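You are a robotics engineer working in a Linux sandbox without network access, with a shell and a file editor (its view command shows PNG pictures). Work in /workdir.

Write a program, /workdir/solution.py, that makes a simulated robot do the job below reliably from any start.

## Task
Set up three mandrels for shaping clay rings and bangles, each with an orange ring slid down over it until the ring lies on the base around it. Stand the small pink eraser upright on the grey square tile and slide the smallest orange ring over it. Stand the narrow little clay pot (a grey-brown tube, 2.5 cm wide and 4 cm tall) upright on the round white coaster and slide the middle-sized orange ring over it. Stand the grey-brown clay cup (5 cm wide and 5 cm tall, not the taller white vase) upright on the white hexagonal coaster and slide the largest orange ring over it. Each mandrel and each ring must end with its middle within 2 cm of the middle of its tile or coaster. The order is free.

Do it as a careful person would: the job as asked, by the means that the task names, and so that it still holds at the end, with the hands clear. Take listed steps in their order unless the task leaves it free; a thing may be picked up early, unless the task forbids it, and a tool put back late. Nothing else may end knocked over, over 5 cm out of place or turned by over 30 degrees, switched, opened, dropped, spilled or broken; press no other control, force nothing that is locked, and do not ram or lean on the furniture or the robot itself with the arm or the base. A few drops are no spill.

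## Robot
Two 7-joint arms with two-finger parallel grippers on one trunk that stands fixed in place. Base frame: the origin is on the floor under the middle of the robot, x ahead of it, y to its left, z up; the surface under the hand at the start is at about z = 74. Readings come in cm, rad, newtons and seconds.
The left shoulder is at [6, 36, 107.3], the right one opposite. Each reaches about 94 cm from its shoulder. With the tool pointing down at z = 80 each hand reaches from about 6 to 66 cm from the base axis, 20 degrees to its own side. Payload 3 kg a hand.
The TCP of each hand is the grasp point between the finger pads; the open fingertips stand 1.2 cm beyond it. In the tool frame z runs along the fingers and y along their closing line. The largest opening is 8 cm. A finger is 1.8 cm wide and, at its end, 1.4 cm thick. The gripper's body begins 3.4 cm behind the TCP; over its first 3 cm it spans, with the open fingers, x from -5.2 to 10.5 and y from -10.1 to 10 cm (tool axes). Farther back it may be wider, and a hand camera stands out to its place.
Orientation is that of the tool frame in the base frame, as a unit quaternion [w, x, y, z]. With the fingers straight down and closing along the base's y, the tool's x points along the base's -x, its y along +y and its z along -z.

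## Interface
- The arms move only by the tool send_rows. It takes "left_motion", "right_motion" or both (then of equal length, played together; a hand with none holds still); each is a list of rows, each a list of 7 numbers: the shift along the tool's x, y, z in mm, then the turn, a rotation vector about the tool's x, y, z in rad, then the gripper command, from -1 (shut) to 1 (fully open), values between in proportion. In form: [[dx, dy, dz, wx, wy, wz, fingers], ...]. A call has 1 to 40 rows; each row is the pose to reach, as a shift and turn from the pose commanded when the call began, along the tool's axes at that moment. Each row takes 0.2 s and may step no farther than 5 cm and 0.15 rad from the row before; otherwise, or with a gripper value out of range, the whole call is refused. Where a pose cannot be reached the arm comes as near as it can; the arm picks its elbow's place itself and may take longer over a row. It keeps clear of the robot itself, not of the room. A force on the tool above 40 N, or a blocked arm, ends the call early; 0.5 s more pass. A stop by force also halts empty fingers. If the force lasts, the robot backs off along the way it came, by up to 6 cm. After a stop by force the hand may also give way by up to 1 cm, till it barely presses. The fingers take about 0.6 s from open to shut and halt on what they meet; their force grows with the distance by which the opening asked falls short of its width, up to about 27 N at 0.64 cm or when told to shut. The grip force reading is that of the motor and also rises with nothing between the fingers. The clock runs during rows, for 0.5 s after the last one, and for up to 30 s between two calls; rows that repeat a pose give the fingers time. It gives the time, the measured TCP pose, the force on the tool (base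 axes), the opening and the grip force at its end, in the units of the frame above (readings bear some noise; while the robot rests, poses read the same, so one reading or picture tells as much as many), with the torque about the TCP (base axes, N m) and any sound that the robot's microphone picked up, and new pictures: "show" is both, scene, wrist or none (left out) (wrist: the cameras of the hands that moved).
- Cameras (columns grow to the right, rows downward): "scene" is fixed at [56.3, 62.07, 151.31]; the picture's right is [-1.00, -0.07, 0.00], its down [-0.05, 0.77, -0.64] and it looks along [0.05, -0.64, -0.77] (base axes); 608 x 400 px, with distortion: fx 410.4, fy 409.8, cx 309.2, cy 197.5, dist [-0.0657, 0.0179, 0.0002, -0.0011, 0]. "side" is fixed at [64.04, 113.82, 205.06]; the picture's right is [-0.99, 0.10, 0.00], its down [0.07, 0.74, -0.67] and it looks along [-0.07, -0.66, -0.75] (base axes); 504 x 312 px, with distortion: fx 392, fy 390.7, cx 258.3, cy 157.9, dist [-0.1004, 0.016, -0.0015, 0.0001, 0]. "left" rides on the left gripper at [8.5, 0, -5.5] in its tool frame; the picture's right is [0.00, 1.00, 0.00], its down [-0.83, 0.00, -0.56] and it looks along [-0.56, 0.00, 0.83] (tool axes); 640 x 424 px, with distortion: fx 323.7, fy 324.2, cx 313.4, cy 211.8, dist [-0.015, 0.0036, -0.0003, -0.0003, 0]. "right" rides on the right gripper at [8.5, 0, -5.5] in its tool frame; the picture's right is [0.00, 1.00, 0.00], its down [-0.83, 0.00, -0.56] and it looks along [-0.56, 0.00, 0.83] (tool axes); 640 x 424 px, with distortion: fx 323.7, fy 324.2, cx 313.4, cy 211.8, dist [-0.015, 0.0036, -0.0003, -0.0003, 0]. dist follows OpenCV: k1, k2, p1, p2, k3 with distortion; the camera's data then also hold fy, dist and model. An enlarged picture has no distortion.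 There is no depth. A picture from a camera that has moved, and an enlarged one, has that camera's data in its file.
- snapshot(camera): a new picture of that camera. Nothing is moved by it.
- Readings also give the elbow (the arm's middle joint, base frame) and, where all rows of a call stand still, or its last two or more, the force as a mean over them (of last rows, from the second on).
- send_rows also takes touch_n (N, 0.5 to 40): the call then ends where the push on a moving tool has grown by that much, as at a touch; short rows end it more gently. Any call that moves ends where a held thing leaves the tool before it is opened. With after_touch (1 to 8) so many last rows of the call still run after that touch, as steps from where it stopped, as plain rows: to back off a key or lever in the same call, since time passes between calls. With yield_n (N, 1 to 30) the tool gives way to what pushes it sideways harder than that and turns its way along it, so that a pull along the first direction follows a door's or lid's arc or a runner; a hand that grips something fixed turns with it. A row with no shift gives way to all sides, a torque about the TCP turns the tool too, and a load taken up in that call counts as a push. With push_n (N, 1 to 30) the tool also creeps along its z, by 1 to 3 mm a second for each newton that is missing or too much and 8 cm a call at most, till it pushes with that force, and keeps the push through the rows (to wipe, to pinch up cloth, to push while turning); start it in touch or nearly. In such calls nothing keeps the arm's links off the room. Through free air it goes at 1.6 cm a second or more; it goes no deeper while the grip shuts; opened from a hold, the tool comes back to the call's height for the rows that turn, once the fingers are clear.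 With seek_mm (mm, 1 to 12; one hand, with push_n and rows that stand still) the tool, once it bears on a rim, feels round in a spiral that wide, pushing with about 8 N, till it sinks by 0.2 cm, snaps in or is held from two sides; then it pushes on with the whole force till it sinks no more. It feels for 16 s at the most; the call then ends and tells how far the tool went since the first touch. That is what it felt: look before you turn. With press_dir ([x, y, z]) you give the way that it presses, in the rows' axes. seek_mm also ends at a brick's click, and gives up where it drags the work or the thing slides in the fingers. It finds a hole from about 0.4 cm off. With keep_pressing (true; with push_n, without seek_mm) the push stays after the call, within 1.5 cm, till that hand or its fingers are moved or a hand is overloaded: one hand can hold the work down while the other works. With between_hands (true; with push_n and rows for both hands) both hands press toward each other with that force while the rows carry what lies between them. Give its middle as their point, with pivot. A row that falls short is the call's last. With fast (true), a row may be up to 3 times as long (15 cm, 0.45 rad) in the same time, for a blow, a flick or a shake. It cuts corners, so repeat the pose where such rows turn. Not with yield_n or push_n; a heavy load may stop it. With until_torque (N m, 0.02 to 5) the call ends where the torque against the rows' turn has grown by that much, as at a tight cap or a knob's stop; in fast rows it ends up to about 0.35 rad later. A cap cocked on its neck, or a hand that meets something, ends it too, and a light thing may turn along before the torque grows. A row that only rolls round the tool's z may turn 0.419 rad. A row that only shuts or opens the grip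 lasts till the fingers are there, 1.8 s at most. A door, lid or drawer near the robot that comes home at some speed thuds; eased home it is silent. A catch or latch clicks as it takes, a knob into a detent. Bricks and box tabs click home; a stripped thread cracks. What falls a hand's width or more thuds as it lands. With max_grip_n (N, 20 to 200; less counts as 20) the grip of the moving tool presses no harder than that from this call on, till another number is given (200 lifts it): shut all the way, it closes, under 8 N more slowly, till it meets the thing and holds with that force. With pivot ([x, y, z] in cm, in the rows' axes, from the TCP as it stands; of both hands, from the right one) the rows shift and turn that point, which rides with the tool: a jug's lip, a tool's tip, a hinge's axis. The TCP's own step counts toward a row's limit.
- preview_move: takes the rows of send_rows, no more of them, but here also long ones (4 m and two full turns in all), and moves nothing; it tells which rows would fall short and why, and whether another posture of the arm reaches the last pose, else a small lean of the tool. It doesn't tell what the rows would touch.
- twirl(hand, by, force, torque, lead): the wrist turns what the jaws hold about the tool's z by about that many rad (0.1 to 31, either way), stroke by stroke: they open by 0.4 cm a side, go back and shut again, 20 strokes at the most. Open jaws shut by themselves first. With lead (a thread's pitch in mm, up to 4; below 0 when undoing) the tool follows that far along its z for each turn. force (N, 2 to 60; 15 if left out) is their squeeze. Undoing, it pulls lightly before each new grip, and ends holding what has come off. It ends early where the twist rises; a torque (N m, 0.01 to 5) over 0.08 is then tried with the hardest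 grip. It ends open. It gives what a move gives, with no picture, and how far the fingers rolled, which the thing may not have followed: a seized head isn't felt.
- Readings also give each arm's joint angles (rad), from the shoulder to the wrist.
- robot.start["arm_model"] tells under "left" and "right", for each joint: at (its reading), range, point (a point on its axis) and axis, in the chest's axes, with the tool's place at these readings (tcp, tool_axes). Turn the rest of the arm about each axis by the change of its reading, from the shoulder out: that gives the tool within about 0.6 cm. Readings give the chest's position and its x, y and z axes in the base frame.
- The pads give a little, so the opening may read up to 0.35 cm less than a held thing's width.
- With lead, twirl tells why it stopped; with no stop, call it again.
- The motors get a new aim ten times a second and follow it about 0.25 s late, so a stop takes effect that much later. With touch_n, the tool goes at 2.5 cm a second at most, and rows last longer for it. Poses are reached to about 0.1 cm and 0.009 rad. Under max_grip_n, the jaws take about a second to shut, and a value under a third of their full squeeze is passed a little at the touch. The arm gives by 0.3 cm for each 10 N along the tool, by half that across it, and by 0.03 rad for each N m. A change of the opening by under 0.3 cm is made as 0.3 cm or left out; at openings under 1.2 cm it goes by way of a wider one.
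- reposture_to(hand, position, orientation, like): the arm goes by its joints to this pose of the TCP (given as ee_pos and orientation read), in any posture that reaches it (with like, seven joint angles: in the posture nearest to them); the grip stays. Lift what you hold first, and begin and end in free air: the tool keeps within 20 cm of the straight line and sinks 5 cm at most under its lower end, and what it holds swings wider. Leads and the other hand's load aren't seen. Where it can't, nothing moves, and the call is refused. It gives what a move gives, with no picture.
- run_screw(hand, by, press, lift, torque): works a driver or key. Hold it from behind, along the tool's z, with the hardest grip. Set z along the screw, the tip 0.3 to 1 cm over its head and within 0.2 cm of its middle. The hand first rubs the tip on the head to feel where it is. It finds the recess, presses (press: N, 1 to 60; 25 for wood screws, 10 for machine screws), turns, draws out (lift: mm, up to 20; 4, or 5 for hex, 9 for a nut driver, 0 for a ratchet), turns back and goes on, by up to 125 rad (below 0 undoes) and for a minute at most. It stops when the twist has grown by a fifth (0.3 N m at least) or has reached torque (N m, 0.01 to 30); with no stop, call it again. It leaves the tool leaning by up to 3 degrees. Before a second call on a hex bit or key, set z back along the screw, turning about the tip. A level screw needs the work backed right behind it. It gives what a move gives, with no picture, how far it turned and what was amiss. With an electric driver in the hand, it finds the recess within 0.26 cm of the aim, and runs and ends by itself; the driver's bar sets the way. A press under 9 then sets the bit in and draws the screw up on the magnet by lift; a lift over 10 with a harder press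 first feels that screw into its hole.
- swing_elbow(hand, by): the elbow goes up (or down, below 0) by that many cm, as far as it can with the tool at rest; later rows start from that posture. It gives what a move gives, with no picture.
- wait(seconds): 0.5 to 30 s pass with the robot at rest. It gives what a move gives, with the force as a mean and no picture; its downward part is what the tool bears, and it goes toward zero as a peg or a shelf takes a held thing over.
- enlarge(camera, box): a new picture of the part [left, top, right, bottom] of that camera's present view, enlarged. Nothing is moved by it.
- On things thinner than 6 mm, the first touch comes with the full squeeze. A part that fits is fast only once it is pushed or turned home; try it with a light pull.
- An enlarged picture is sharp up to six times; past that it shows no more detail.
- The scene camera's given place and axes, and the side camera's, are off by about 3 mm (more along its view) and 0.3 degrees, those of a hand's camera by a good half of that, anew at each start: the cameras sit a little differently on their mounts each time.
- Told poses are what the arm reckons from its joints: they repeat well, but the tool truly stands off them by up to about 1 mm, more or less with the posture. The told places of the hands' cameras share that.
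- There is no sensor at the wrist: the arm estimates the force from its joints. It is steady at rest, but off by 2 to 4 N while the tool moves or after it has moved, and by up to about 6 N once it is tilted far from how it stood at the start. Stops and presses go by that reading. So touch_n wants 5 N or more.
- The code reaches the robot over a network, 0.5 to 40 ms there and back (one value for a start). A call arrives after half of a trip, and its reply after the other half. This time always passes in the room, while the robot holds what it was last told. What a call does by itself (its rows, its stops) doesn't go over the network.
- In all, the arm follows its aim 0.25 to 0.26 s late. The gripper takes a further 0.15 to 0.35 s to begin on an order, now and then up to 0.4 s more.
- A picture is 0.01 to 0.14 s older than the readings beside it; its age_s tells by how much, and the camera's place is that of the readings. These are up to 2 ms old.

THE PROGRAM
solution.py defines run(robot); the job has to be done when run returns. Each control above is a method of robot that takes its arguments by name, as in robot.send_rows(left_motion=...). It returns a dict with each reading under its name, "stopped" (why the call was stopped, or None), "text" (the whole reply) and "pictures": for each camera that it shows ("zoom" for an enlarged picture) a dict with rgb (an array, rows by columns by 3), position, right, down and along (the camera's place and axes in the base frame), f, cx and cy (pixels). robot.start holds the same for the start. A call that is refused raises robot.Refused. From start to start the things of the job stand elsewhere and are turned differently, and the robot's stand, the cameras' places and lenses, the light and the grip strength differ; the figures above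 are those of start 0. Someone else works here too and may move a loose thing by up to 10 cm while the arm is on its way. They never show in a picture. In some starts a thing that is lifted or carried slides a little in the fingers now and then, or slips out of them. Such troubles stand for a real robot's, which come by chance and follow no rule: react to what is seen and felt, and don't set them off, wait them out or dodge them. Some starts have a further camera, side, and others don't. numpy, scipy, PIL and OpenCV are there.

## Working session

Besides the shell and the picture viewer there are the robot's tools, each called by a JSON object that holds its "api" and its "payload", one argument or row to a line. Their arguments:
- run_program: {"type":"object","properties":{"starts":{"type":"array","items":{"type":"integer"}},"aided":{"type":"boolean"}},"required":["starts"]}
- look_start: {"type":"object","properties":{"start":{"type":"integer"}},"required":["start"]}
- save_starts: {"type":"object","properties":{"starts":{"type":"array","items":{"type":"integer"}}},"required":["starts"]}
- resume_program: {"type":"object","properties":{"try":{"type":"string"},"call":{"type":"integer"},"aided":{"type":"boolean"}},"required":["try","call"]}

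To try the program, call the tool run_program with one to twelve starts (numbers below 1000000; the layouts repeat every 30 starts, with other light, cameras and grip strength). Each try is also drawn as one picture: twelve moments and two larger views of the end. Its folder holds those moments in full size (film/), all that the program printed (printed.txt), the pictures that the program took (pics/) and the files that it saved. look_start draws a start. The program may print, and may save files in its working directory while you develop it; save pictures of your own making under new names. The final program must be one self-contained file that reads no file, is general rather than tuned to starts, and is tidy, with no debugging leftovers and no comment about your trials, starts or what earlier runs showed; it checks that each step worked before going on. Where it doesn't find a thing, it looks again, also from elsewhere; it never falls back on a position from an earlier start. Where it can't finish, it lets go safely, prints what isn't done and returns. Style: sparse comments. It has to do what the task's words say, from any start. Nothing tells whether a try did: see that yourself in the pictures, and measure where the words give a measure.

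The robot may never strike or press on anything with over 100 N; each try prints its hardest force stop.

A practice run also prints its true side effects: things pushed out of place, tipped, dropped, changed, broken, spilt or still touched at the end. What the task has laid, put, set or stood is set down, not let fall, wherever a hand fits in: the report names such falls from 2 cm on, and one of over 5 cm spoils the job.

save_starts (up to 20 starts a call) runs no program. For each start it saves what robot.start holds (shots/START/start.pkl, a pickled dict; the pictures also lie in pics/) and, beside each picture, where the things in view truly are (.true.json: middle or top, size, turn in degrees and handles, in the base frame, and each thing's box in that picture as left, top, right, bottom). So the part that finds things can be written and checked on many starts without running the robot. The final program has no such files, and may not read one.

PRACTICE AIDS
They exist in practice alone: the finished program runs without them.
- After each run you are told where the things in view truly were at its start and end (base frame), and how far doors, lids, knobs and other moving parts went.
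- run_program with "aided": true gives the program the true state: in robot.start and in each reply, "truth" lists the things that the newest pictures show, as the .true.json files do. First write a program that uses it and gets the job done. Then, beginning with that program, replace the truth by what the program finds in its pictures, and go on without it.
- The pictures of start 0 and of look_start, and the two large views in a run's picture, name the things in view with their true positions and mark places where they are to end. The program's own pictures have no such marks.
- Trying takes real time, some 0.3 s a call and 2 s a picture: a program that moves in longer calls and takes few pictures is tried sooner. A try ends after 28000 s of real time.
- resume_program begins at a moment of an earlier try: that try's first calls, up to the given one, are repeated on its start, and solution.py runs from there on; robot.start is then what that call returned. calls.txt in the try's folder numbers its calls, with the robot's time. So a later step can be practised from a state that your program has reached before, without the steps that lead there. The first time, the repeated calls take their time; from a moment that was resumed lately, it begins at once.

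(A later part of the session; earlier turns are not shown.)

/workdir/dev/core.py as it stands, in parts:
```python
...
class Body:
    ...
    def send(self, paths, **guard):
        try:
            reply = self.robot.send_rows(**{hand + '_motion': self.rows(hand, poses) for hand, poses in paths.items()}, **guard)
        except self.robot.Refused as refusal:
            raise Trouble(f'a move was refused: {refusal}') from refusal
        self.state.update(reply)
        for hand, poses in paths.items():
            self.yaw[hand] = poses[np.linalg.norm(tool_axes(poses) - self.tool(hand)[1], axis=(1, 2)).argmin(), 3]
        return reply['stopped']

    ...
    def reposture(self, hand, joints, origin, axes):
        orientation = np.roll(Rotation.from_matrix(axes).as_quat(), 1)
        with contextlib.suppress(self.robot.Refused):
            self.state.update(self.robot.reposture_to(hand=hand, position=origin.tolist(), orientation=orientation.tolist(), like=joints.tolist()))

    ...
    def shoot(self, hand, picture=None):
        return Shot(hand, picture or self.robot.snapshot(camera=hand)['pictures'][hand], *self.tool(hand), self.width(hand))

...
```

```bash
cd /workdir && wc -l dev/src/*.py && cat dev/src/f*.py
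```

```text
  175 dev/src/a_head.py
  159 dev/src/b_view.py
  245 dev/src/bb_find.py
  145 dev/src/c_room.py
  214 dev/src/d_arm.py
  273 dev/src/e_plan.py
  330 dev/src/f_job.py
 1541 total
class Job:
    MAX_TURNS, MAX_SURVEYS = 45, 5
    TOUCH = 9

    def __init__(self, robot):
        self.body = Body(robot)
        self.things, self.fixtures, self.failed = {}, [], []
        self.planner, self.surveys, self.looks_left = None, 0, 2
        self.hand, self.load, self.gripped, self.aimed, self.exit = HANDS[0], None, None, None, None
        self.spots, self.attempts, self.planned, self.checked = [], 0, 0.0, set()
        self.picks = dict.fromkeys(KINDS, 0)
        self.edge = far_edge([self.body.view(self.body.shoot(hand, robot.start['pictures'][hand])) for hand in HANDS])

    @staticmethod
    def rest(hand):
        return np.array([48, 62 * SIDE[hand], TABLE + 34, 0.0, 0.0])

    def go(self, paths, speed=3.5, free=False):
        if not self.body.move(paths, speed, free):
            raise Trouble(self.body.state['stopped'], self.body.pose(*paths) if len(paths) == 1 else None)

    def unwind(self, hand):
        x, y = self.body.pose(hand)[:2]
        self.body.unwind(hand, np.array([min(x, self.edge - 18), y, TABLE + 32]))

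    def withdraw(self):
        self.back_out()
        for hand in sorted(self.body.stuck):
            self.unwind(hand)

    def glide(self, hand, onward):
        """Goes to the first of these poses, in a posture from which the arm can follow the others."""
        for unwound in (False, True):
            if unwound:
                self.unwind(hand)
            path, awkward = self.planner.way(hand, onward, max(self.body.width(hand), self.body.asked[hand]), self.load)
            if awkward < Planner.AWKWARD or unwound:
                self.go({hand: path}, 2.2 if self.load else 3.5, free=True)
                if self.planner.awkwardness(hand, onward[None])[0] < Planner.AWKWARD:
                    return
        raise Trouble('the arm cannot go on from its posture')

    def park(self, hands):
        for hand in hands:
            if self.planner and np.linalg.norm(self.body.pose(hand) - self.rest(hand)) > 5:
                self.glide(hand, self.rest(hand)[None])

    def travel(self, hand, onward):
        self.park(other for other in HANDS if other != hand)
        self.hand, self.aimed = hand, (hand, onward[-1])
        self.glide(hand, onward)

    def descend(self, route, poses, leeway=0.0):
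        """A touch within the leeway of the end, as of a fingertip on a base, only ends the descent."""
        self.exit = route.poses
        if not self.body.move({self.hand: poses}, 1.0, touch_n=self.TOUCH):
            here = self.body.pose(self.hand)
            if np.linalg.norm(here[:3] - poses[-1][:3]) >= leeway:
                raise Trouble(self.body.state['stopped'], route.poses[0])
            self.go({self.hand: [shifted(here, 0.1 * UP)]})

    def back_out(self):
        """Leaves a grasp or a set-down the way the hand came in."""
        poses, self.exit = self.exit, None
        if poses is not None:
            here = self.body.pose(self.hand)
            passed = np.linalg.norm(poses[:, :3] - here[:3], axis=1).argmin()
            ahead = poses[passed + (poses[passed, 2] < here[2] + 0.1):]
            if len(ahead):
                self.go({self.hand: ahead}, 1.5)

    def sweep(self):
        """Three rows of pictures from high over the bench, the last with the hands turned round."""
        rows = ((29, 0, 34, ((33, -9), (20, -21), (6, -33))), (18, 0, 26, ((9, -28), (23, -15), (36, -3))),
                (14, 180, 34, ((31, -8), (17, -19), (4, -31))))
        shots, shift = [], 4 * (self.surveys % 2 - 1)
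        self.body.asked = dict.fromkeys(HANDS, 8.0)
        for back, turn, tilt, stops in rows:
            if turn:
                self.go({hand: [[self.edge - 18, y, TABLE + 30, -SIDE[hand] * yaw, 0] for yaw in (0, turn)]
                         for hand, y in zip(HANDS, (30, -15))}, 4.5, free=True)
            for stop in stops:
                self.go({hand: [[self.edge - back, y + shift, TABLE + 30, -SIDE[hand] * turn, tilt]]
                         for hand, y in zip(HANDS, stop)}, 4.5, free=True)
                shots += [self.body.shoot(hand) for hand in HANDS]
        self.go({hand: [[48, 30 * SIDE[hand], TABLE + 32, -SIDE[hand] * turn / 2, 0], self.rest(hand)] for hand in HANDS}, 4.5, free=True)
        for hand in HANDS:
            self.body.calibrate([shot for shot in shots if shot.hand == hand])
        return [self.body.view(shot) for shot in shots]

    def survey(self):
        """Maps the whole bench and finds the things on it, from close by where the match is doubtful."""
        def map_room():
            self.planner = Planner(Room(self.edge, stereo, points, carton, self.things.values()), self.body, self.things, self.failed)

        self.park(HANDS)
        self.surveys += 1
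        views = self.sweep()
        self.edge = far_edge(views, self.edge)
        stereo = Stereo(views)
        points = stereo.points(self.edge - BENCH_DEPTH)
        carton = find_carton(points)
        self.fixtures = [carton] if carton else []
        for carton, view in itertools.product(self.fixtures, views):
            carton.hide_in(view)
        chart = Chart(views, (self.edge - 23, 0), (24, 60))
        self.review(KINDS, chart)
        doubtful = [lead for name in self.missing() for lead in leads(name, chart, self.others(name))]
        for view in views:
            view.cue_maps.clear()
        map_room()
        self.looks_left -= 1
        for lead in doubtful:
            if lead.name in self.missing():
                self.look_round(lead.centre)
                map_room()

    def others(self, name):
        return [thing for thing in self.things.values() if thing.name != name] + self.fixtures

    def missing(self):
        return [name for name in KINDS if name not in self.things and not (self.load and self.load.name == name)]

    def review(self, names, chart):
        for name in KINDS:
            if name in names:
                known, others = self.things.pop(name, None), self.others(name)
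                covered = known and name in BASES and any(self.on_base(thing, known) for thing in self.things.values())
                if thing := find(name, chart, others, known) or covered and known:
                    self.things[name] = thing

    def look(self):
        """A picture from the working hand, in which its load is measured anew."""
        view, tool = self.body.view(self.body.shoot(self.hand)), self.body.tool(self.hand)
        if self.load:
            if not self.holds():
                raise Trouble(f'the {self.load.kind.label} is not in the fingers')
            self.load = measure_load(self.load, self.gripped, view, self.others(None), *tool)
            view.screens = [self.load.carried(*tool)]
        return view

    def look_down(self, spot, offsets, turn=0):
        views = []
        for offset in offsets:
            hands = [self.hand] if self.load or views else HANDS
            hand, pose = self.planner.outlook(hands, spot, offset, 0 if views else turn, self.load)
            if not self.load:
                self.body.asked[hand] = 8.0
            self.travel(hand, pose[None])
            views.append(self.look())
        return Chart(views, spot, 15)

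    def look_round(self, spot):
        """Finds the things near a spot again, and those that are missing: from one side, and if need be from the other."""
        near = [name for name, thing in self.things.items() if np.linalg.norm(thing.centre[:2] - spot[:2]) < 6]
        for turn in (0, 180):
            if self.missing() or not turn:
                self.review(near + self.missing(), self.look_down(spot, ((3, 0), (-3, 5), (-3, -5)), turn))

    def sight(self, name, views):
        """Confirms in a first view that a thing is in its place, or refines that with a second; returns the correction."""
        known, others = self.things[name], self.others(name)
        if len(views) > 1:
            seen = rested(fit(known, views, others, [0.2, 0.2, 0.1, 0], UP, (0.3, 0.3, 1, 0)), others)
        else:
            seen = find(name, Chart(views, known.centre, 9), others, known)
        if seen is None or seen.apart(known) > 1.5 or seen.axis @ known.axis < 0.95:
            raise Trouble(f'the {known.kind.label} is not where it was', known.centre)
        self.things[name] = seen
        return seen.centre - known.centre

    def holds(self):
        return self.body.width(self.hand) > self.load.span(1) / 2

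    def pick(self, name, route):
        hand, thing = route.hand, self.things[name]
        self.picks[name] += 1
        load = in_hand(thing, route.poses[0])
        self.body.asked[hand] = opening(load)
        self.travel(hand, route.poses[::-1])
        route = route.moved(self.sight(name, [self.look()]))
        self.descend(route, [0.6 * route.poses[2] + 0.4 * route.poses[3]])
        route = route.moved(self.sight(name, [self.look()]))
        self.descend(route, route.poses[2::-1], leeway=0.7)
        route = route.moved((self.body.pose(hand) - route.poses[0])[:3])
        self.body.grip(hand, 0.0)
        if abs(self.body.width(hand) - load.span(1)) > 0.6:
            self.body.grip(hand, opening(load))
            raise Trouble(f'the fingers missed the {thing.kind.label}', thing.centre)
        self.load = self.gripped = replace(self.things.pop(name), axes=thing.axes).relative(*self.body.tool(hand))
        self.attempts = 0
        self.checked.clear()
        self.look()
        self.exit = route.poses[:3]
        self.back_out()

    def aim(self, route, goal, views):
        """The route again after a new look at the load and at what it goes on, and the fall left at its end."""
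        axis = self.load.axis
        views.append(self.look())
        if goal.base:
            self.sight(goal.mandrel or goal.base, views)
        if self.load.axis @ axis < 0.985:
            raise Trouble(f'the {self.load.kind.label} has turned in the fingers')
        lows, fall = self.planner.low_poses(self.load, goal, [route.poses[0, 3]], route.poses[0, 4])
        return route.moved((lows[0] - route.poses[0])[:3]), fall

    def put(self, goal, route):
        hand, name, views = self.hand, self.load.name, []
        self.attempts += 1
        self.travel(hand, route.poses[::-1])
        route, _ = self.aim(route, goal, views)
        self.descend(route, route.poses[2:0:-1])
        route, fall = self.aim(route, goal, views)
        self.exit = route.poses
        self.go({hand: route.poses[1:2]})
        self.body.move({hand: [shifted(route.poses[0], (0 if fall else -0.25) * UP)]}, 0.3, touch_n=self.TOUCH)
        self.look()
        there, floor = self.load.carried(*self.body.tool(hand)), goal.point(self.things)[2]
        if there.foot > floor + fall + 0.6:
            raise Trouble(f'the {there.kind.label} did not go all the way down', there.centre)
        self.body.grip(hand, opening(self.load))
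        self.things[name], self.load = rested(replace(there, axes=goal.axes), self.others(name)), None
        self.back_out()
        self.sight(name, [self.look()])

    @staticmethod
    def on_base(thing, base):
        return bool(thing and base) and thing.upright and thing.apart(base) < 1.85 and thing.foot > TABLE + 0.3

    def complete(self, *names):
        base, mandrel, ring = map(self.things.get, names)
        return self.on_base(mandrel, base) and self.on_base(ring, base) and ring.apart(mandrel) < ring.kind.bore

    def open_steps(self):
        missing = self.missing()
        for base, mandrel, ring in SETS:
            if base in missing or mandrel in missing or self.complete(base, mandrel, ring):
                continue
            stood = self.on_base(self.things.get(mandrel), self.things[base])
            strays = [name for name, thing in self.things.items() if name not in (*BASES, mandrel, stood and ring)
                      and thing.apart(self.things[base]) < thing.kind.radius + KINDS[ring].radius]
            if strays:
                yield strays[0], self.planner.free_spot(strays[0])
            elif not stood:
                yield mandrel, self.planner.mandrel_goal(base, mandrel, ring)
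            elif ring not in missing:
                yield ring, Goal(base, mandrel)

    def choose(self):
        """The first open step, unless it keeps failing, or is hard and will be easier once the other sets are done."""
        put_off = []
        for name, goal in sorted(self.open_steps(), key=lambda step: self.picks[step[0]] // 5):
            plan = self.planner.plan(name, goal)
            if plan.grasp:
                later = self.planner.supposing(standing(other, self.things[base].centre, self.things[base].top)
                                               for base, *pair in SETS for other in pair if name not in pair and base in self.things)
                if plan.cost <= Planner.EASY or plan.cost < later.plan(name, goal).cost + 2:
                    return plan
                put_off.append(plan)
        return min(put_off, key=lambda plan: plan.cost, default=None)

    def deliver(self, goal):
        """Sets the load down at its goal, or on a free spot if that cannot be done from this grasp."""
        route = goal and self.planner.best_set_down(self.hand, self.load, goal)
        if not route or route.cost > self.planned + 20:
            goal, route = self.planner.refuge(self.hand, self.load)
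        self.put(goal, route)

    def inspect(self, names):
        """Looks down on a finished set once more."""
        spot = self.things[names[0]].centre
        self.review(names, self.look_down(spot, [(0, 0)]))
        if not self.complete(*names):
            raise Trouble(f'the {KINDS[names[0]].label} needs a closer look', spot)
        self.checked.add(names)

    def turn(self):
        """Does the next thing that is called for; False when nothing is."""
        self.aimed = None
        if self.load and not self.holds():
            self.spots, self.load = [self.body.pose(self.hand)] * 2, None
        self.withdraw()
        if self.spots:
            self.look_round(self.spots.pop())
            self.spots, self.looks_left = [], 2
        elif self.load:
            self.deliver(dict(self.open_steps()).get(self.load.name) if self.attempts < 3 else None)
        elif self.missing() and self.looks_left and self.surveys < self.MAX_SURVEYS:
            self.survey()
        elif plan := self.choose():
            self.planned = plan.cost
            self.pick(plan.name, plan.grasp)
            self.deliver(plan.goal)
        elif unchecked := [names for names in SETS if self.complete(*names) and names not in self.checked]:
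            self.inspect(unchecked[0])
        else:
            return False
        return True

    def leave(self):
        self.withdraw()
        if self.load and self.holds():
            self.deliver(None)
        self.park(HANDS)

    def persist(self, step, tries):
        """Repeats a step while it has more to do or runs into trouble."""
        for _ in range(tries):
            try:
                if not step():
                    return
            except Trouble as trouble:
                print(f'Trying again: {trouble}.')
                self.body.settle()
                if trouble.spot is not None:
                    self.spots = [trouble.spot] * 2
                if self.aimed:
                    self.failed.append(self.aimed)

    def do(self):
        self.persist(self.turn, self.MAX_TURNS)
        self.persist(self.leave, 4)
        for base, mandrel, ring in SETS:
            if not self.complete(base, mandrel, ring):
                print(f'Not done: the {KINDS[mandrel].label} on the {KINDS[base].label} with the {KINDS[ring].label} round it.')


def run(robot):
    Job(robot).do()
```

```bash
cd /workdir && cat runs/045_start1042/calls.txt | awk '{printf "%s:%s:%s  ", $1,$2,$4} NR%6==0{print ""}' | sed 's/send_rows/sr/g; s/snapshot/SN/g; s/reposture_to/RP/g'; ls runs/045_start1042/pics | grep png | tr '\n' ' '
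```

```text
1:1.8:sr  2:1.8:SN  3:1.9:SN  4:3.3:sr  5:3.4:SN  6:3.4:SN  
7:5.1:sr  8:5.1:SN  9:5.1:SN  10:6.6:sr  11:6.6:SN  12:6.7:SN  
13:8.3:sr  14:8.4:SN  15:8.4:SN  16:9.9:sr  17:9.9:SN  18:9.9:SN  
19:11.9:sr  20:13.8:sr  21:15.5:sr  22:17.3:sr  23:19.0:sr  24:20.7:sr  
25:20.8:SN  26:20.8:SN  27:22.5:sr  28:22.5:SN  29:22.5:SN  30:24.0:sr  
31:24.0:SN  32:24.1:SN  33:26.0:sr  34:27.7:sr  35:29.4:sr  36:31.4:sr  
37:33.1:sr  38:65.2:sr  39:67.1:sr  40:69.2:sr  41:70.9:sr  42:72.1:RP  
43:72.1:SN  44:74.7:sr  45:74.7:SN  46:76.6:wait  47:79.0:sr  48:81.1:sr  
49:82.8:sr  50:82.9:SN  51:84.5:sr  52:84.5:SN  53:86.3:sr  54:87.6:sr  
55:87.6:SN  56:98.5:sr  57:100.5:sr  58:102.0:RP  59:104.1:sr  60:105.8:sr  
61:107.8:sr  62:109.5:sr  63:111.0:sr  64:112.5:RP  65:114.0:sr  66:114.0:SN  
67:115.3:wait  68:117.3:sr  69:118.8:sr  70:120.4:sr  71:121.9:sr  72:121.9:SN  
73:123.6:sr  74:124.9:sr  75:124.9:SN  76:126.6:sr  77:127.9:sr  78:128.0:SN  
79:140.5:sr  80:143.0:sr  81:145.3:RP  82:147.8:sr  83:150.0:sr  84:152.7:sr  
85:155.3:sr  86:157.6:RP  87:159.5:sr  88:161.2:sr  89:161.3:SN  90:163.3:wait  
91:165.6:sr  92:167.5:sr  93:170.2:sr  94:171.9:sr  95:174.2:RP  96:175.9:sr  
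97:177.7:sr  98:179.3:sr  99:180.8:sr  100:180.8:SN  101:182.6:sr  102:183.9:sr  
103:183.9:SN  104:185.6:sr  105:187.0:RP  106:188.3:sr  107:188.3:SN  108:201.1:sr  
109:202.8:sr  110:204.6:sr  111:206.2:RP  112:208.5:sr  113:210.4:sr  114:212.3:sr  
115:214.2:sr  116:216.2:sr  117:217.9:sr  118:217.9:SN  119:219.5:wait  120:221.7:sr  
121:223.4:sr  122:225.1:sr  123:226.9:sr  124:228.6:sr  125:230.3:sr  126:232.1:sr  
127:233.8:sr  128:235.4:sr  129:236.8:RP  130:238.4:sr  131:238.4:SN  132:240.1:sr  
133:241.4:sr  134:241.4:SN  135:243.1:sr  136:244.4:sr  137:244.4:SN  138:257.4:sr  
139:259.1:sr  140:260.9:sr  141:262.4:sr  142:262.4:SN  143:263.8:wait  144:265.9:sr  
145:267.4:sr  146:268.9:sr  147:270.5:sr  148:270.5:SN  149:272.1:sr  150:273.5:sr  
151:273.5:SN  152:275.1:sr  153:276.5:sr  154:276.5:SN  155:284.7:sr  156:286.6:sr  
157:288.4:sr  158:288.4:SN  159:291.1:sr  160:291.1:SN  161:293.6:sr  162:294.8:sr  
163:294.8:SN  164:295.8:sr  165:297.9:sr  166:299.4:sr  167:299.5:SN  168:302.1:sr  
169:302.1:SN  170:303.2:sr  171:304.9:sr  172:304.9:SN  173:306.1:sr  174:307.9:sr  
175:307.9:SN  176:315.4:sr  177:317.4:sr  178:319.3:sr  179:321.0:sr  180:323.8:sr  
181:325.5:sr  182:328.0:sr  183:329.5:sr  184:329.5:SN  185:332.2:sr  186:332.2:SN  
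187:334.7:sr  188:336.2:sr  189:336.2:SN  190:337.3:sr  191:339.6:sr  192:341.3:sr  
193:342.8:sr  194:342.9:SN  195:345.8:sr  196:345.8:SN  197:346.9:sr  198:350.8:sr  
199:350.8:SN  200:352.5:sr  201:354.6:sr  202:354.6:SN  203:361.5:sr  204:362.8:RP  
205:364.4:sr  206:364.4:SN  207:366.9:sr  208:367.0:SN  209:369.4:sr  210:371.0:sr  
211:371.0:SN  212:372.0:sr  213:374.4:sr  214:376.1:sr  215:377.7:sr  216:379.3:sr  
217:379.3:SN  218:382.0:sr  219:382.1:SN  220:383.1:sr  221:384.9:sr  222:384.9:SN  
223:387.3:sr  224:389.1:sr  225:389.1:SN  226:396.0:sr  227:397.8:sr  228:397.8:SN  
229:400.4:sr  230:400.4:SN  231:402.8:sr  232:404.4:sr  233:404.4:SN  234:405.5:sr  
235:408.0:sr  236:410.0:sr  237:411.7:sr  238:411.7:SN  239:414.3:sr  240:414.3:SN  
241:415.4:sr  242:419.9:sr  243:419.9:SN  244:421.6:sr  245:423.9:sr  246:423.9:SN  
247:435.0:sr  248:436.8:sr  249:438.0:RP  250:439.7:sr  251:440.8:RP  252:440.9:SN  
253:443.0:wait  254:445.3:sr  255:448.0:sr  256:450.1:sr  257:451.8:sr  258:454.0:RP  
259:455.8:sr  260:457.2:RP  261:459.0:sr  262:460.6:sr  263:462.1:sr  264:462.1:SN  
265:463.8:sr  266:465.1:sr  267:465.1:SN  268:466.8:sr  269:468.1:sr  270:468.1:SN  
271:480.5:sr  272:482.4:sr  273:484.1:sr  274:486.4:sr  275:488.3:sr  276:490.0:sr  
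277:491.5:RP  278:493.2:sr  279:494.9:sr  280:496.7:sr  281:496.7:SN  282:498.1:wait  
283:500.6:sr  284:502.5:sr  285:504.2:sr  286:506.2:sr  287:507.9:sr  288:509.5:RP  
289:511.3:sr  290:512.8:sr  291:514.4:sr  292:514.4:SN  293:516.1:sr  294:517.4:sr  
295:517.4:SN  296:519.0:sr  297:520.4:sr  298:520.4:SN  299:531.8:sr  300:533.6:sr  
301:535.3:sr  302:537.4:sr  303:539.1:sr  304:540.8:sr  305:542.5:sr  306:544.3:sr  
307:545.8:sr  308:545.8:SN  309:548.1:sr  310:548.1:SN  311:553.0:sr  312:553.9:sr  
313:555.0:sr  314:555.1:SN  315:556.9:sr  316:559.2:sr  317:561.1:sr  318:562.6:sr  
319:562.7:SN  320:566.1:sr  321:566.1:SN  322:567.2:sr  323:568.7:sr  324:568.8:SN  
325:570.4:sr  326:572.7:sr  327:572.8:SN  328:582.4:sr  329:583.8:sr  330:583.8:SN  
331:586.5:sr  332:586.5:SN  333:589.1:sr  334:591.0:sr  335:591.0:SN  336:592.0:sr  
337:594.3:sr  338:596.0:sr  339:597.6:sr  340:597.6:SN  341:601.1:sr  342:601.1:SN  
343:602.2:sr  344:605.1:sr  345:605.1:SN  346:606.3:sr  347:608.9:sr  348:608.9:SN  
349:611.3:sr  350:613.0:sr  351:613.0:SN  352:615.8:sr  353:617.3:sr  354:617.3:SN  
355:620.2:sr  356:620.2:SN  357:624.1:sr  358:625.8:sr  359:627.6:sr  360:629.9:RP  
361:632.4:sr  362:635.0:sr  000_left.png 000_right.png 000_scene.png 000_side.png 002_left.png 003_right.png 005_left.png 006_right.png 009_left.png 010_right.png 012_left.png 013_right.png 015_left.png 016_right.png 018_left.png 019_right.png 028_left.png 029_right.png 032_left.png 033_right.png 035_left.png 036_right.png 051_left.png 053_left.png 060_left.png 062_left.png 065_left.png 079_right.png 086_right.png 090_right.png 093_right.png 107_left.png 120_right.png 123_right.png 127_right.png 140_left.png 155_right.png 158_right.png 161_right.png 167_right.png 173_right.png 177_right.png 180_right.png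 185_right.png 187_right.png 190_right.png 194_right.png 197_right.png 200_right.png 203_right.png 213_left.png 215_left.png 219_left.png 224_left.png 226_left.png 229_left.png 233_left.png 237_left.png 239_left.png 242_left.png 249_left.png 251_left.png 254_left.png 257_left.png 261_left.png 263_left.png 266_left.png 271_left.png 273_left.png 277_left.png 280_left.png 286_left.png 299_right.png 302_right.png 306_right.png 318_left.png 329_right.png 333_right.png 336_right.png 347_left.png 349_left.png 353_left.png 358_left.png 360_left.png 363_left.png 366_left.png 370_left.png 372_left.png 375_left.png 380_left.png 382_left.png 385_left.png 388_left.png 391_left.png 395_left.png 397_left.png 
```

```bash
cd /workdir && cat dev/src/b_view.py dev/src/bb_find.py
```

```text
def edge_cues(log, free, sigma):
    """Three complex maps: the doubled angle of any edge, and the ways in which redness and brightness grow."""
    log = cv2.GaussianBlur(log, (0, 0), sigma)
    slope = (cv2.Sobel(log, -1, 1, 0) + 1j * cv2.Sobel(log, -1, 0, 1)) * np.float32(np.hypot(sigma, 1) / 8)
    light, red, blue = slope.mean(-1), slope[..., 0] - slope[..., 1], slope[..., 2] - slope[..., 1]
    strength = np.sqrt(abs(light) ** 2 + abs(red) ** 2 + abs(blue) ** 2) + 1e-6
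    faint = 0.06 / np.sqrt(sigma, dtype=np.float32)
    cues = [(light ** 2 + red ** 2 + blue ** 2) / (strength * (strength + faint)), red / (abs(red) + 0.04), light / (abs(light) + faint)]
    return (np.array(cues) * free).astype(np.complex64)[..., None].view(np.float32)


class View:
    """An undistorted picture, its camera, and a mask that leaves out the fingers."""
    LOGS = np.log(np.arange(256, dtype=np.float32) + 10)

    def __init__(self, picture, eye, wood):
        self.lens = np.array([[picture['f'], 0, picture['cx']],
                              [0, picture.get('fy', picture['f']), picture['cy']], [0, 0, 1]])
        self.rgb = cv2.undistort(picture['rgb'], self.lens, np.array(picture.get('dist', [0.0] * 5)))
        self.eye, self.wood = eye, wood
        self.matrix = self.lens @ np.array([picture['right'], picture['down'], picture['along']])
        self.free = np.pad(np.ones(np.subtract(self.rgb.shape[:2], 6), np.uint8), 3)
        self.cue_maps, self.screens = {}, []

    @property
    def log(self):
        return cv2.LUT(self.rgb, self.LOGS)

    def project(self, points):
        image = (points - self.eye) @ self.matrix.T
        return image[..., :2] / np.maximum(image[..., 2:], 1e-3)

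    def sample(self, image, points):
        return cv2.remap(image, self.project(points).astype(np.float32), None, cv2.INTER_LINEAR, borderMode=cv2.BORDER_REPLICATE)

    def evidence(self, parts, middle, blur):
        """For each trial, the weighted edge cues at its points, at a scale of about so many cm at the middle."""
        pixels = blur * self.lens[0, 0] / ((middle - self.eye) @ self.matrix[2])
        sigma = 2 ** np.clip(np.rint(np.log2(pixels)), 0, 3)
        if sigma not in self.cue_maps:
            self.cue_maps[sigma] = np.rint(128 + 127 * edge_cues(self.log, self.free, sigma)).astype(np.uint8)
        return sum(np.tensordot(self.sample(self.cue_maps[sigma][cue], points) - 128.0, weights) for points, weights, cue in parts) / 127

    def plane(self, z):
        """Homography from (x, y) at this height to the picture."""
        return np.column_stack([self.matrix[:, :2], self.matrix @ (z * UP - self.eye)])

    def hide(self, points):
        cv2.fillConvexPoly(self.free, cv2.convexHull(self.project(points).astype(np.int32)), 0)

    def hide_fingers(self, origin, axes, width):
        sections = ((1.4, -0.15, 1.6), (-0.7, -0.15, 1.7), (-2.3, 0.7, 2.9), (-3.6, 0.7, 2.9))
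        for side, pair in itertools.product((-1, 1), zip(sections, sections[1:])):
            corners = [[x, side * (width / 2 + y), z] for z, *span in pair for y in span for x in (-1.15, 1.15)]
            self.hide(origin + np.array(corners) @ axes.T)
        return self

    def from_above(self, image, z, corner, shape, cell):
        """An image of this view laid out on a level plane, rows along x and columns along y."""
        cells = np.array([[0, cell, corner[0]], [cell, 0, corner[1]], [0, 0, 1]])
        return cv2.warpPerspective(image, self.plane(z) @ cells, (int(shape[1]), int(shape[0])),
                                   flags=cv2.INTER_LINEAR | cv2.WARP_INVERSE_MAP)


def far_edge(views, rough=None):
    """The x of the bench's far edge: roughly where wood gives way to grey wall, or the sharpest line near a rough value."""
    corner, shape, cell = (45.0, -40.0), (325, 450), 0.2
    total, seen = 0.0, 12.0
    for view in views:
        slope = ndimage.gaussian_filter(view.from_above(view.log, TABLE, corner, shape, cell), (1, 7, 0), (1, 0, 0))[:, ::6]
        free = ndimage.binary_erosion(view.from_above(view.free, TABLE, corner, shape, cell), iterations=5)[:, ::6]
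        if rough is None:
            strength = np.clip(slope[..., 2] - slope[..., 0], -0.015, 0.015)
        else:
            strength = np.tanh(20 * np.linalg.norm(slope - ndimage.median_filter(slope, (11, 1, 1)), axis=-1))
        total, seen = total + (strength * free).sum(1), seen + free.sum(1)
    places = corner[0] + cell * np.arange(1, shape[0] + 1)
    return places[np.argmax(total / seen * (rough is None or abs(places - rough + 1.5) < 4))]


class Stereo:
    """Heights of the surfaces in overlapping views, by a sweep of level planes at half size."""
    HALF = np.array([[0.5, 0, -0.25], [0, 0.5, -0.25], [0, 0, 1]])

    def __init__(self, views):
        self.views = views
        textures = {view: self.texture(view) for view in views}
        self.heights = [self.sweep(view, textures) for view in views]

    @staticmethod
    def texture(view):
        image = cv2.GaussianBlur(cv2.resize(view.log, None, fx=0.5, fy=0.5, interpolation=cv2.INTER_AREA), (0, 0), 0.6)
        free = cv2.erode(view.free, np.ones((3, 3)))[::2, ::2].astype(np.float32)

        def around(values):
            return cv2.GaussianBlur(values * free, (0, 0), 2.5) / (cv2.GaussianBlur(free, (0, 0), 2.5) + 1e-3)

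        detail = image.mean(-1) - around(image.mean(-1))
        warmth = image[..., 0] - image[..., 2]
        return np.dstack([detail * free / np.sqrt(around(detail ** 2) + 0.012 ** 2), warmth - np.median(warmth), free])

    def sweep(self, view, textures):
        own, over = textures[view], view.eye[2] - TABLE
        levels = view.eye[2] - 1 / np.linspace(1 / (over + 1), 1 / (over - 20), 90)
        near = sorted(self.views, key=lambda other: np.linalg.norm(other.eye - view.eye))[1:6]
        costs = np.empty(own.shape[:2] + levels.shape, np.float32)
        for index, z in enumerate(levels):
            back = np.linalg.inv(self.HALF @ view.plane(z))
            best = second = np.full(own.shape[:2], 0.75, np.float32)
            for other in near:
                warped = cv2.warpPerspective(textures[other], self.HALF @ other.plane(z) @ back,
                                             own.shape[1::-1], flags=cv2.INTER_LINEAR | cv2.WARP_INVERSE_MAP)
                error = cv2.absdiff(warped, own)
                cost = np.minimum(error[..., 0], 1.5) * 0.8 + np.minimum(error[..., 1] * 1.5, 0.4)
                cost = cv2.blur(np.where(warped[..., 2] * own[..., 2] > 0.99, cost, np.float32(0.75)), (5, 5))
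                best, second = np.minimum(best, cost), np.minimum(second, np.maximum(best, cost))
            costs[..., index] = (best + second) / 2
        choice = self.smoothed(costs).argmin(-1)
        matched = (np.take_along_axis(costs, choice[..., None], -1)[..., 0] < 0.62) & (own[..., 2] > 0)
        heights = levels[choice]
        bias = np.median(heights[matched & (abs(heights - TABLE) < 0.95)]) - TABLE
        return np.where(matched, heights - bias * ((view.eye[2] - heights) / over) ** 2, np.nan).astype(np.float32)

    @staticmethod
    def smoothed(costs, step=0.08, jump=1.2):
        """Semi-global matching along the four picture directions."""
        total = np.zeros_like(costs)
        for axis, way in itertools.product((0, 1), (1, -1)):
            run = np.zeros_like(np.moveaxis(costs, axis, 0)[0])
            for line, sums in zip(np.moveaxis(costs, axis, 0)[::way], np.moveaxis(total, axis, 0)[::way]):
                run -= run.min(-1, keepdims=True)
                best = np.minimum(run, jump)
                best[:, 1:] = np.minimum(best[:, 1:], run[:, :-1] + step)
                best[:, :-1] = np.minimum(best[:, :-1], run[:, 1:] + step)
                run = line + best
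                sums += run
        return total

    def votes(self, points):
        """How many views see a surface at each point, and how many see through it."""
        agree = through = 0
        for view, heights in zip(self.views, self.heights):
            column, row = np.clip(np.rint(view.project(points) / 2 - 0.25), 0, np.subtract(heights.shape[::-1], 1)).astype(int).T
            above = points[:, 2] - heights[row, column]
            agree, through = agree + (abs(above) < 0.7), through + (above > 1.5)
        return agree, through

    def points(self, front):
        found = []
        for view, heights in zip(self.views, self.heights):
            row, column = np.nonzero(np.isfinite(heights))
            rays = np.column_stack([column * 2 + 0.5, row * 2 + 0.5, np.ones(len(row))]) @ np.linalg.inv(view.matrix).T
            points = view.eye + rays * ((heights[row, column] - view.eye[2]) / rays[:, 2])[:, None]
            points = points[view.eye[0] + rays[:, 0] * (TABLE - view.eye[2]) / rays[:, 2] > front]
            agree, through = self.votes(points)
            found.append(points[(agree > 2) & (through < 0.7 * agree) | (agree == 2) & (through == 0) & (points[:, 2] > TABLE + 10)])
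        return np.vstack(found, dtype=np.float32)


ANY, RED, LIGHT = range(3)
BLURS = (0.16, 0.08, 0.04)


def climb(worth, start, cover, floor):
    """The cross-entropy method: moves a cloud of trials uphill, and keeps it at least so wide."""
    random = np.random.default_rng(0)
    for _ in range(3):
        trials = random.multivariate_normal(start, cover, 300)
        best = trials[np.argsort(worth(trials))[-20:]]
        start, cover = best.mean(0), 2 * np.cov(best.T)
    return start, cover + np.diag(np.square(floor))


def edge_points(corners, project, cue, count, sign=1):
    """Evenly spread points on the outline of some corners, with the weights for a cue that grows or falls inward."""
    hull = cv2.convexHull(project(corners).astype(np.float32), returnPoints=False)[:, 0]
    loop = corners[np.append(hull, hull[0])]
    steps = np.diff(project(loop) @ [1, 1j])
    along = np.append(0, abs(steps).cumsum())
    marks = (np.arange(count) + 0.5) * along[-1] / count
    outward = -1j * np.exp(1j * np.angle(steps[np.searchsorted(along, marks) - 1]))
    weights = outward ** 2 if cue == ANY else -sign * outward
    points = np.column_stack([np.interp(marks, along, values) for values in loop.T])
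    return points, np.column_stack([weights.real, weights.imag]), cue


def edges(thing, eye, project, cue):
    """The outline of a thing, and its mouth or its bright rim."""
    kind = thing.kind
    yield edge_points(np.vstack([thing.circle(*step) for step in kind.profile]), project, cue, 48)
    if thing.name in BASES:
        yield edge_points(thing.circle(kind.radius + 0.04, 0.52), project, LIGHT, 48)
    elif kind.bore and unit(eye - thing.centre - thing.axis * kind.height / 2) @ thing.axis > 0.15:
        yield edge_points(thing.circle(kind.bore, kind.height), project, ANY if thing.name in RINGS else LIGHT, 32, -1)


class Outline:
    """The edges that a thing should show in a view, less what is out of the picture or hidden."""

    def __init__(self, thing, view, others):
        self.thing, self.view = thing, view
        self.screens = [other for other in others + view.screens
                        if other.name not in (thing.name, *BASES) and other.distance(thing.centre) < 16]
        self.edges = list(edges(thing, view.eye, view.project, RED if thing.name in RINGS else ANY))
        self.parts, self.count = [], 0
        for points, weights, cue in self.edges:
            shown = self.shown(points)
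            if shown.any():
                self.parts.append((points[shown] - thing.centre, weights[shown], cue))
                self.count += shown.sum()

    def shown(self, points):
        shown = self.view.sample(self.view.free, points[None])[0] > 0
        rays = points[:, None] + unit(self.view.eye - points)[:, None] * np.geomspace(0.3, 16, 70)[:, None]
        for screen in self.screens:
            shown &= screen.distance(rays).min(1) > 0.1
        return shown

    def match(self, centres, turns, blur):
        """Summed edge evidence for the thing moved to each centre and turned by each matrix."""
        parts = [(centres[:, None] + points @ np.swapaxes(turns, 1, 2), weights, cue) for points, weights, cue in self.parts]
        return self.view.evidence(parts, self.thing.centre, blur)

    def tints(self):
        inward = 0.7 if self.thing.name in MANDRELS else 1 - 0.2 / self.thing.kind.radius
        points = self.thing.centre + inward * (self.edges[0][0] - self.thing.centre)
        return self.view.sample(self.view.log, points[None])[0][self.shown(points)] @ TINT - self.view.wood


def outlines(thing, views, others):
    ahead = [view for view in views if unit(thing.centre - view.eye) @ view.matrix[2] > 0.6]
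    return [outline for outline in (Outline(thing, view, others) for view in ahead) if outline.count >= 10]


def fit(guess, views, others, spread, hinge, stiffness):
    """Moves and turns a thing to where its outlines match best, from a coarse scale to a fine one."""
    thing, move, cover = guess, np.zeros(4), np.diag(np.square(spread))

    def worth(trials):
        centres, turns = guess.centre + trials[:, :3], turning((trials[:, 3:] - move[3]) * hinge)
        match = sum(outline.match(centres, turns, blur) for outline in seen)
        return match / sum(outline.count for outline in seen) - trials ** 2 @ stiffness

    for blur in BLURS:
        seen = outlines(thing, views, others)
        if seen:
            move, cover = climb(worth, move, cover, np.minimum(spread, [blur / 2] * 3 + [blur / 4]))
            thing = Thing(guess.name, guess.centre + move[:3], turning(move[3] * hinge) @ guess.axes)
    return thing


def likeness(thing, views, others):
    """How well edges and colour match in the views that show most of it; about 1 where the thing truly is."""
    seen = outlines(thing, views, others)
    if not seen:
        return 0.0
    counts = np.array([outline.count for outline in seen])
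    matches = np.array([outline.match(thing.centre[None], np.eye(3)[None], BLURS[-1])[0] for outline in seen])
    better = np.nonzero(matches >= np.median(matches))[0]
    tints = np.vstack([seen[index].tints() for index in better])
    miss = np.linalg.norm(np.median(tints, 0) - thing.kind.tint) if len(tints) else 0.2
    return matches[better].sum() / (counts[better].sum() + 3) / thing.kind.contrast - 3 * max(miss - 0.07, 0)


def evenness(thing, views, others):
    """1 if all the visible sides of a square match about equally well, less for a mere corner of something."""
    if thing.kind.corners != 4:
        return 1.0
    matches, counts = np.zeros(4), np.zeros(4)
    for outline in outlines(thing, views, others):
        for (points, weights, cue), side in itertools.product(outline.parts, range(4)):
            on = (points @ thing.axes[:, :2] > 0) @ [1, 2] == side
            if on.any():
                matches[side] += outline.view.evidence([(thing.centre + points[None, on], weights[on], cue)], thing.centre, BLURS[-1])[0]
                counts[side] += on.sum()
    mean = max(matches.sum() / (counts.sum() + 1), 0.01)
    return np.clip(np.sort((matches + 12 * mean) / (counts + 12))[:2].mean() / mean / 0.7, 0, 1)


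def lip_evidence(thing, views):
    """A little for a lying pot or cup if the crease under its lip shows at the right end, much against it at the wrong one."""
    if thing.upright or thing.kind.tint != CLAY:
        return 0.0
    depths, total = np.arange(0, 1.15, 0.05), 0.0
    for view, (sign, levels) in itertools.product(views, ((1, thing.kind.height - depths), (-1, depths))):
        loops = np.array([thing.circle(thing.kind.radius - 0.1, level, 48) for level in levels])
        facing = unit(loops[0] - loops[0].mean(0)) @ unit(view.eye - thing.centre) > 0.6
        facing &= view.sample(view.free, loops).all(0)
        if facing.any():
            light = view.sample(view.log, loops[:, facing]).mean((1, 2))
            banks = np.minimum(np.maximum.accumulate(light), np.maximum.accumulate(light[::-1])[::-1])
            total += sign * min((banks - light).max(), 0.15) / len(views)
    return min(total, 5 * total) - 0.05


class Chart:
    """Edge cues of several views laid over each other on level planes, to propose where things are."""
    CELL = 0.15

    def __init__(self, views, middle, reach):
        self.views, self.corner, self.shape = views, np.subtract(middle[:2], reach), np.full(2, 2) * reach // self.CELL
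        self.level, self.cues = None, None

    def plane(self, z):
        if z != self.level:
            cues, seen = 0.0, np.float32(0.5)
            for view in self.views:
                log, free = (view.from_above(image, z, self.corner, self.shape, self.CELL) for image in (view.log, view.free))
                free = cv2.erode(free, np.ones((5, 5)))
                cues, seen = cues + edge_cues(log, free, 1.0), seen + free
            self.level, self.cues = z, cues / (np.linalg.norm(cues, axis=-1) + 0.1 * seen)[..., None]
        return self.cues

    def match(self, thing):
        cues = self.plane(round(thing.centre[2] + thing.upright * (thing.kind.height / 2 - 0.2 * (not thing.kind.bore) * thing.kind.height), 1))
        total, count = 0.0, 0
        for points, weights, cue in edges(thing, 300 * UP, lambda points: points[:, 1::-1], RED if thing.kind.tint[0] > 0.15 else ANY):
            kernels = np.zeros((2, 71, 71), np.float32)
            np.add.at(kernels, (slice(None), *np.rint(points[:, :2].T / self.CELL + 35).astype(int)), weights.T)
            for part, kernel in enumerate(kernels):
                total = total + cv2.filter2D(cues[cue, ..., part], -1, kernel, borderType=cv2.BORDER_CONSTANT)
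            count += len(points)
        return total / count

    def proposals(self, shapes):
        """The likeliest places for any of these things, which are given at the origin."""
        matches = np.array([self.match(thing) for thing in shapes], np.float32)
        best = matches.max(0)
        peaks = np.argwhere((best == ndimage.maximum_filter(best, 11)) & (best > 0.3))
        for x, y in sorted(peaks, key=lambda peak: -best[tuple(peak)])[:12]:
            thing = shapes[matches[:, x, y].argmax()]
            yield replace(thing, centre=thing.centre + np.append(self.corner + self.CELL * np.array([x, y]), 0))


def floor_at(spot, others):
    tops = [base.top for base in others if base.name in BASES and np.linalg.norm(base.centre[:2] - spot[:2]) < 3.3]
    return max(tops, default=TABLE)


def rested(thing, others):
    floor = TABLE if thing.name in BASES else floor_at(thing.centre, others)
    return replace(thing, centre=thing.centre + (floor - thing.foot) * UP)


def guesses(name, chart, others):
    """A few places where a thing may stand, and then a few where it may lie."""
    corners = KINDS[name].corners
    groups = [[standing(name, (0, 0), TABLE, turn) for turn in (np.arange(0, 2 * np.pi / corners, 0.13) if corners else [0])]]
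    if name not in BASES:
        raised = TABLE + KINDS['tile'].height
        groups.append([standing(name, (0, 0), raised)])
        groups.extend([lying(name, (0, 0), floor, turn) for turn in np.radians(range(0, 180, 12))] for floor in (TABLE, raised))
    for shapes in groups:
        found = sorted((rested(thing, others) for thing in chart.proposals(shapes)), key=lambda thing: -likeness(thing, chart.views, others))
        if shapes[0].upright:
            yield from found[:4]
        else:
            yield from (replace(thing, axes=turning(turn * UP) @ thing.axes) for thing in found[:5] for turn in np.pi / 2 * np.arange(4))


def find(name, chart, others, known=None, enough=0.75):
    """The best match for a thing if it is good enough. Less is asked at the place where it is known to be."""
    excluding = (Carton.name, *(BASES if name in BASES else RINGS if name in RINGS else RINGS + MANDRELS))
    rivals, views = [other for other in others if other.name in excluding], chart.views
    found, best = None, 0.0
    for guess in itertools.chain([known] * bool(known), guesses(name, chart, others)):
        if best > 0.9 and found.upright and not guess.upright:
            break
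        hold, bar, start = (0.35, 0.33, 0.15) if guess is known else (0.03, enough, -0.1 * (not guess.upright))
        turn = 0.06 * (guess.kind.corners > 0 or not guess.upright)
        thing = fit(rested(guess, others), views, others, [0.3, 0.3, 0.1, turn], UP, (hold, hold, 1, 3 * hold))
        if not thing.upright and len(views) > 1 and likeness(thing, views, others) > 0.5:
            thing = fit(thing, views, others, [0.2, 0.2, 0.2, 0.15], unit(np.cross(UP, thing.axis)), (hold, hold, 0.1, 0.5))
        worth = likeness(thing, views, others) * (guess is known or evenness(thing, views, others)) + lip_evidence(thing, views)
        confirmed = guess is known or len(outlines(thing, views, others)) >= min(len(views), 2)
        if confirmed and worth > max(bar, best - start) and all(other.distance(thing.centre) > thing.kind.radius / 2 for other in rivals):
            found, best = rested(thing, others), worth + start
    return found


def leads(name, chart, others):
    """A few poorer matches, which deserve a closer look."""
    found = []
    while len(found) < 3 and (thing := find(name, chart, others + found, enough=0.45)):
        found.append(thing)
    return found


def measure_load(load, gripped, view, others, origin, axes):
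    """The load in the tool frame, which may have slid down or turned in the fingers since it was gripped."""
    thing = fit(gripped.carried(origin, axes), [view], others, [0.25, 0.25, 0.4, 0.08], axes[:, 1], (0.7, 0.7, 0.1, 1.5))
    bar = likeness(load.carried(origin, axes), [view], others) + (0.03 if load.name in RINGS else 0.2)
    return thing.relative(origin, axes) if likeness(thing, [view], others) > max(bar, 0.35) else load


def pad_shift(view, origin, axes, width):
    """How far a hand camera sits from its told place, by the dark finger pads in its view."""
    pads = [origin + grid((-0.95, 0.82), side * (width / 2 + np.array([0, 0.92])), (-0.42, 1.08)) @ axes.T for side in (-1, 1)]
    parts = [edge_points(corners, view.project, LIGHT, 60, -1) for corners in pads]
    shift, cover = np.zeros(3), 0.04 * np.eye(3)
    for blur in BLURS:
        shift, cover = climb(lambda trials: view.evidence([(points - trials[:, None], *rest) for points, *rest in parts], origin, blur),
                             shift, cover, [blur / 2] * 3)
    return shift
```

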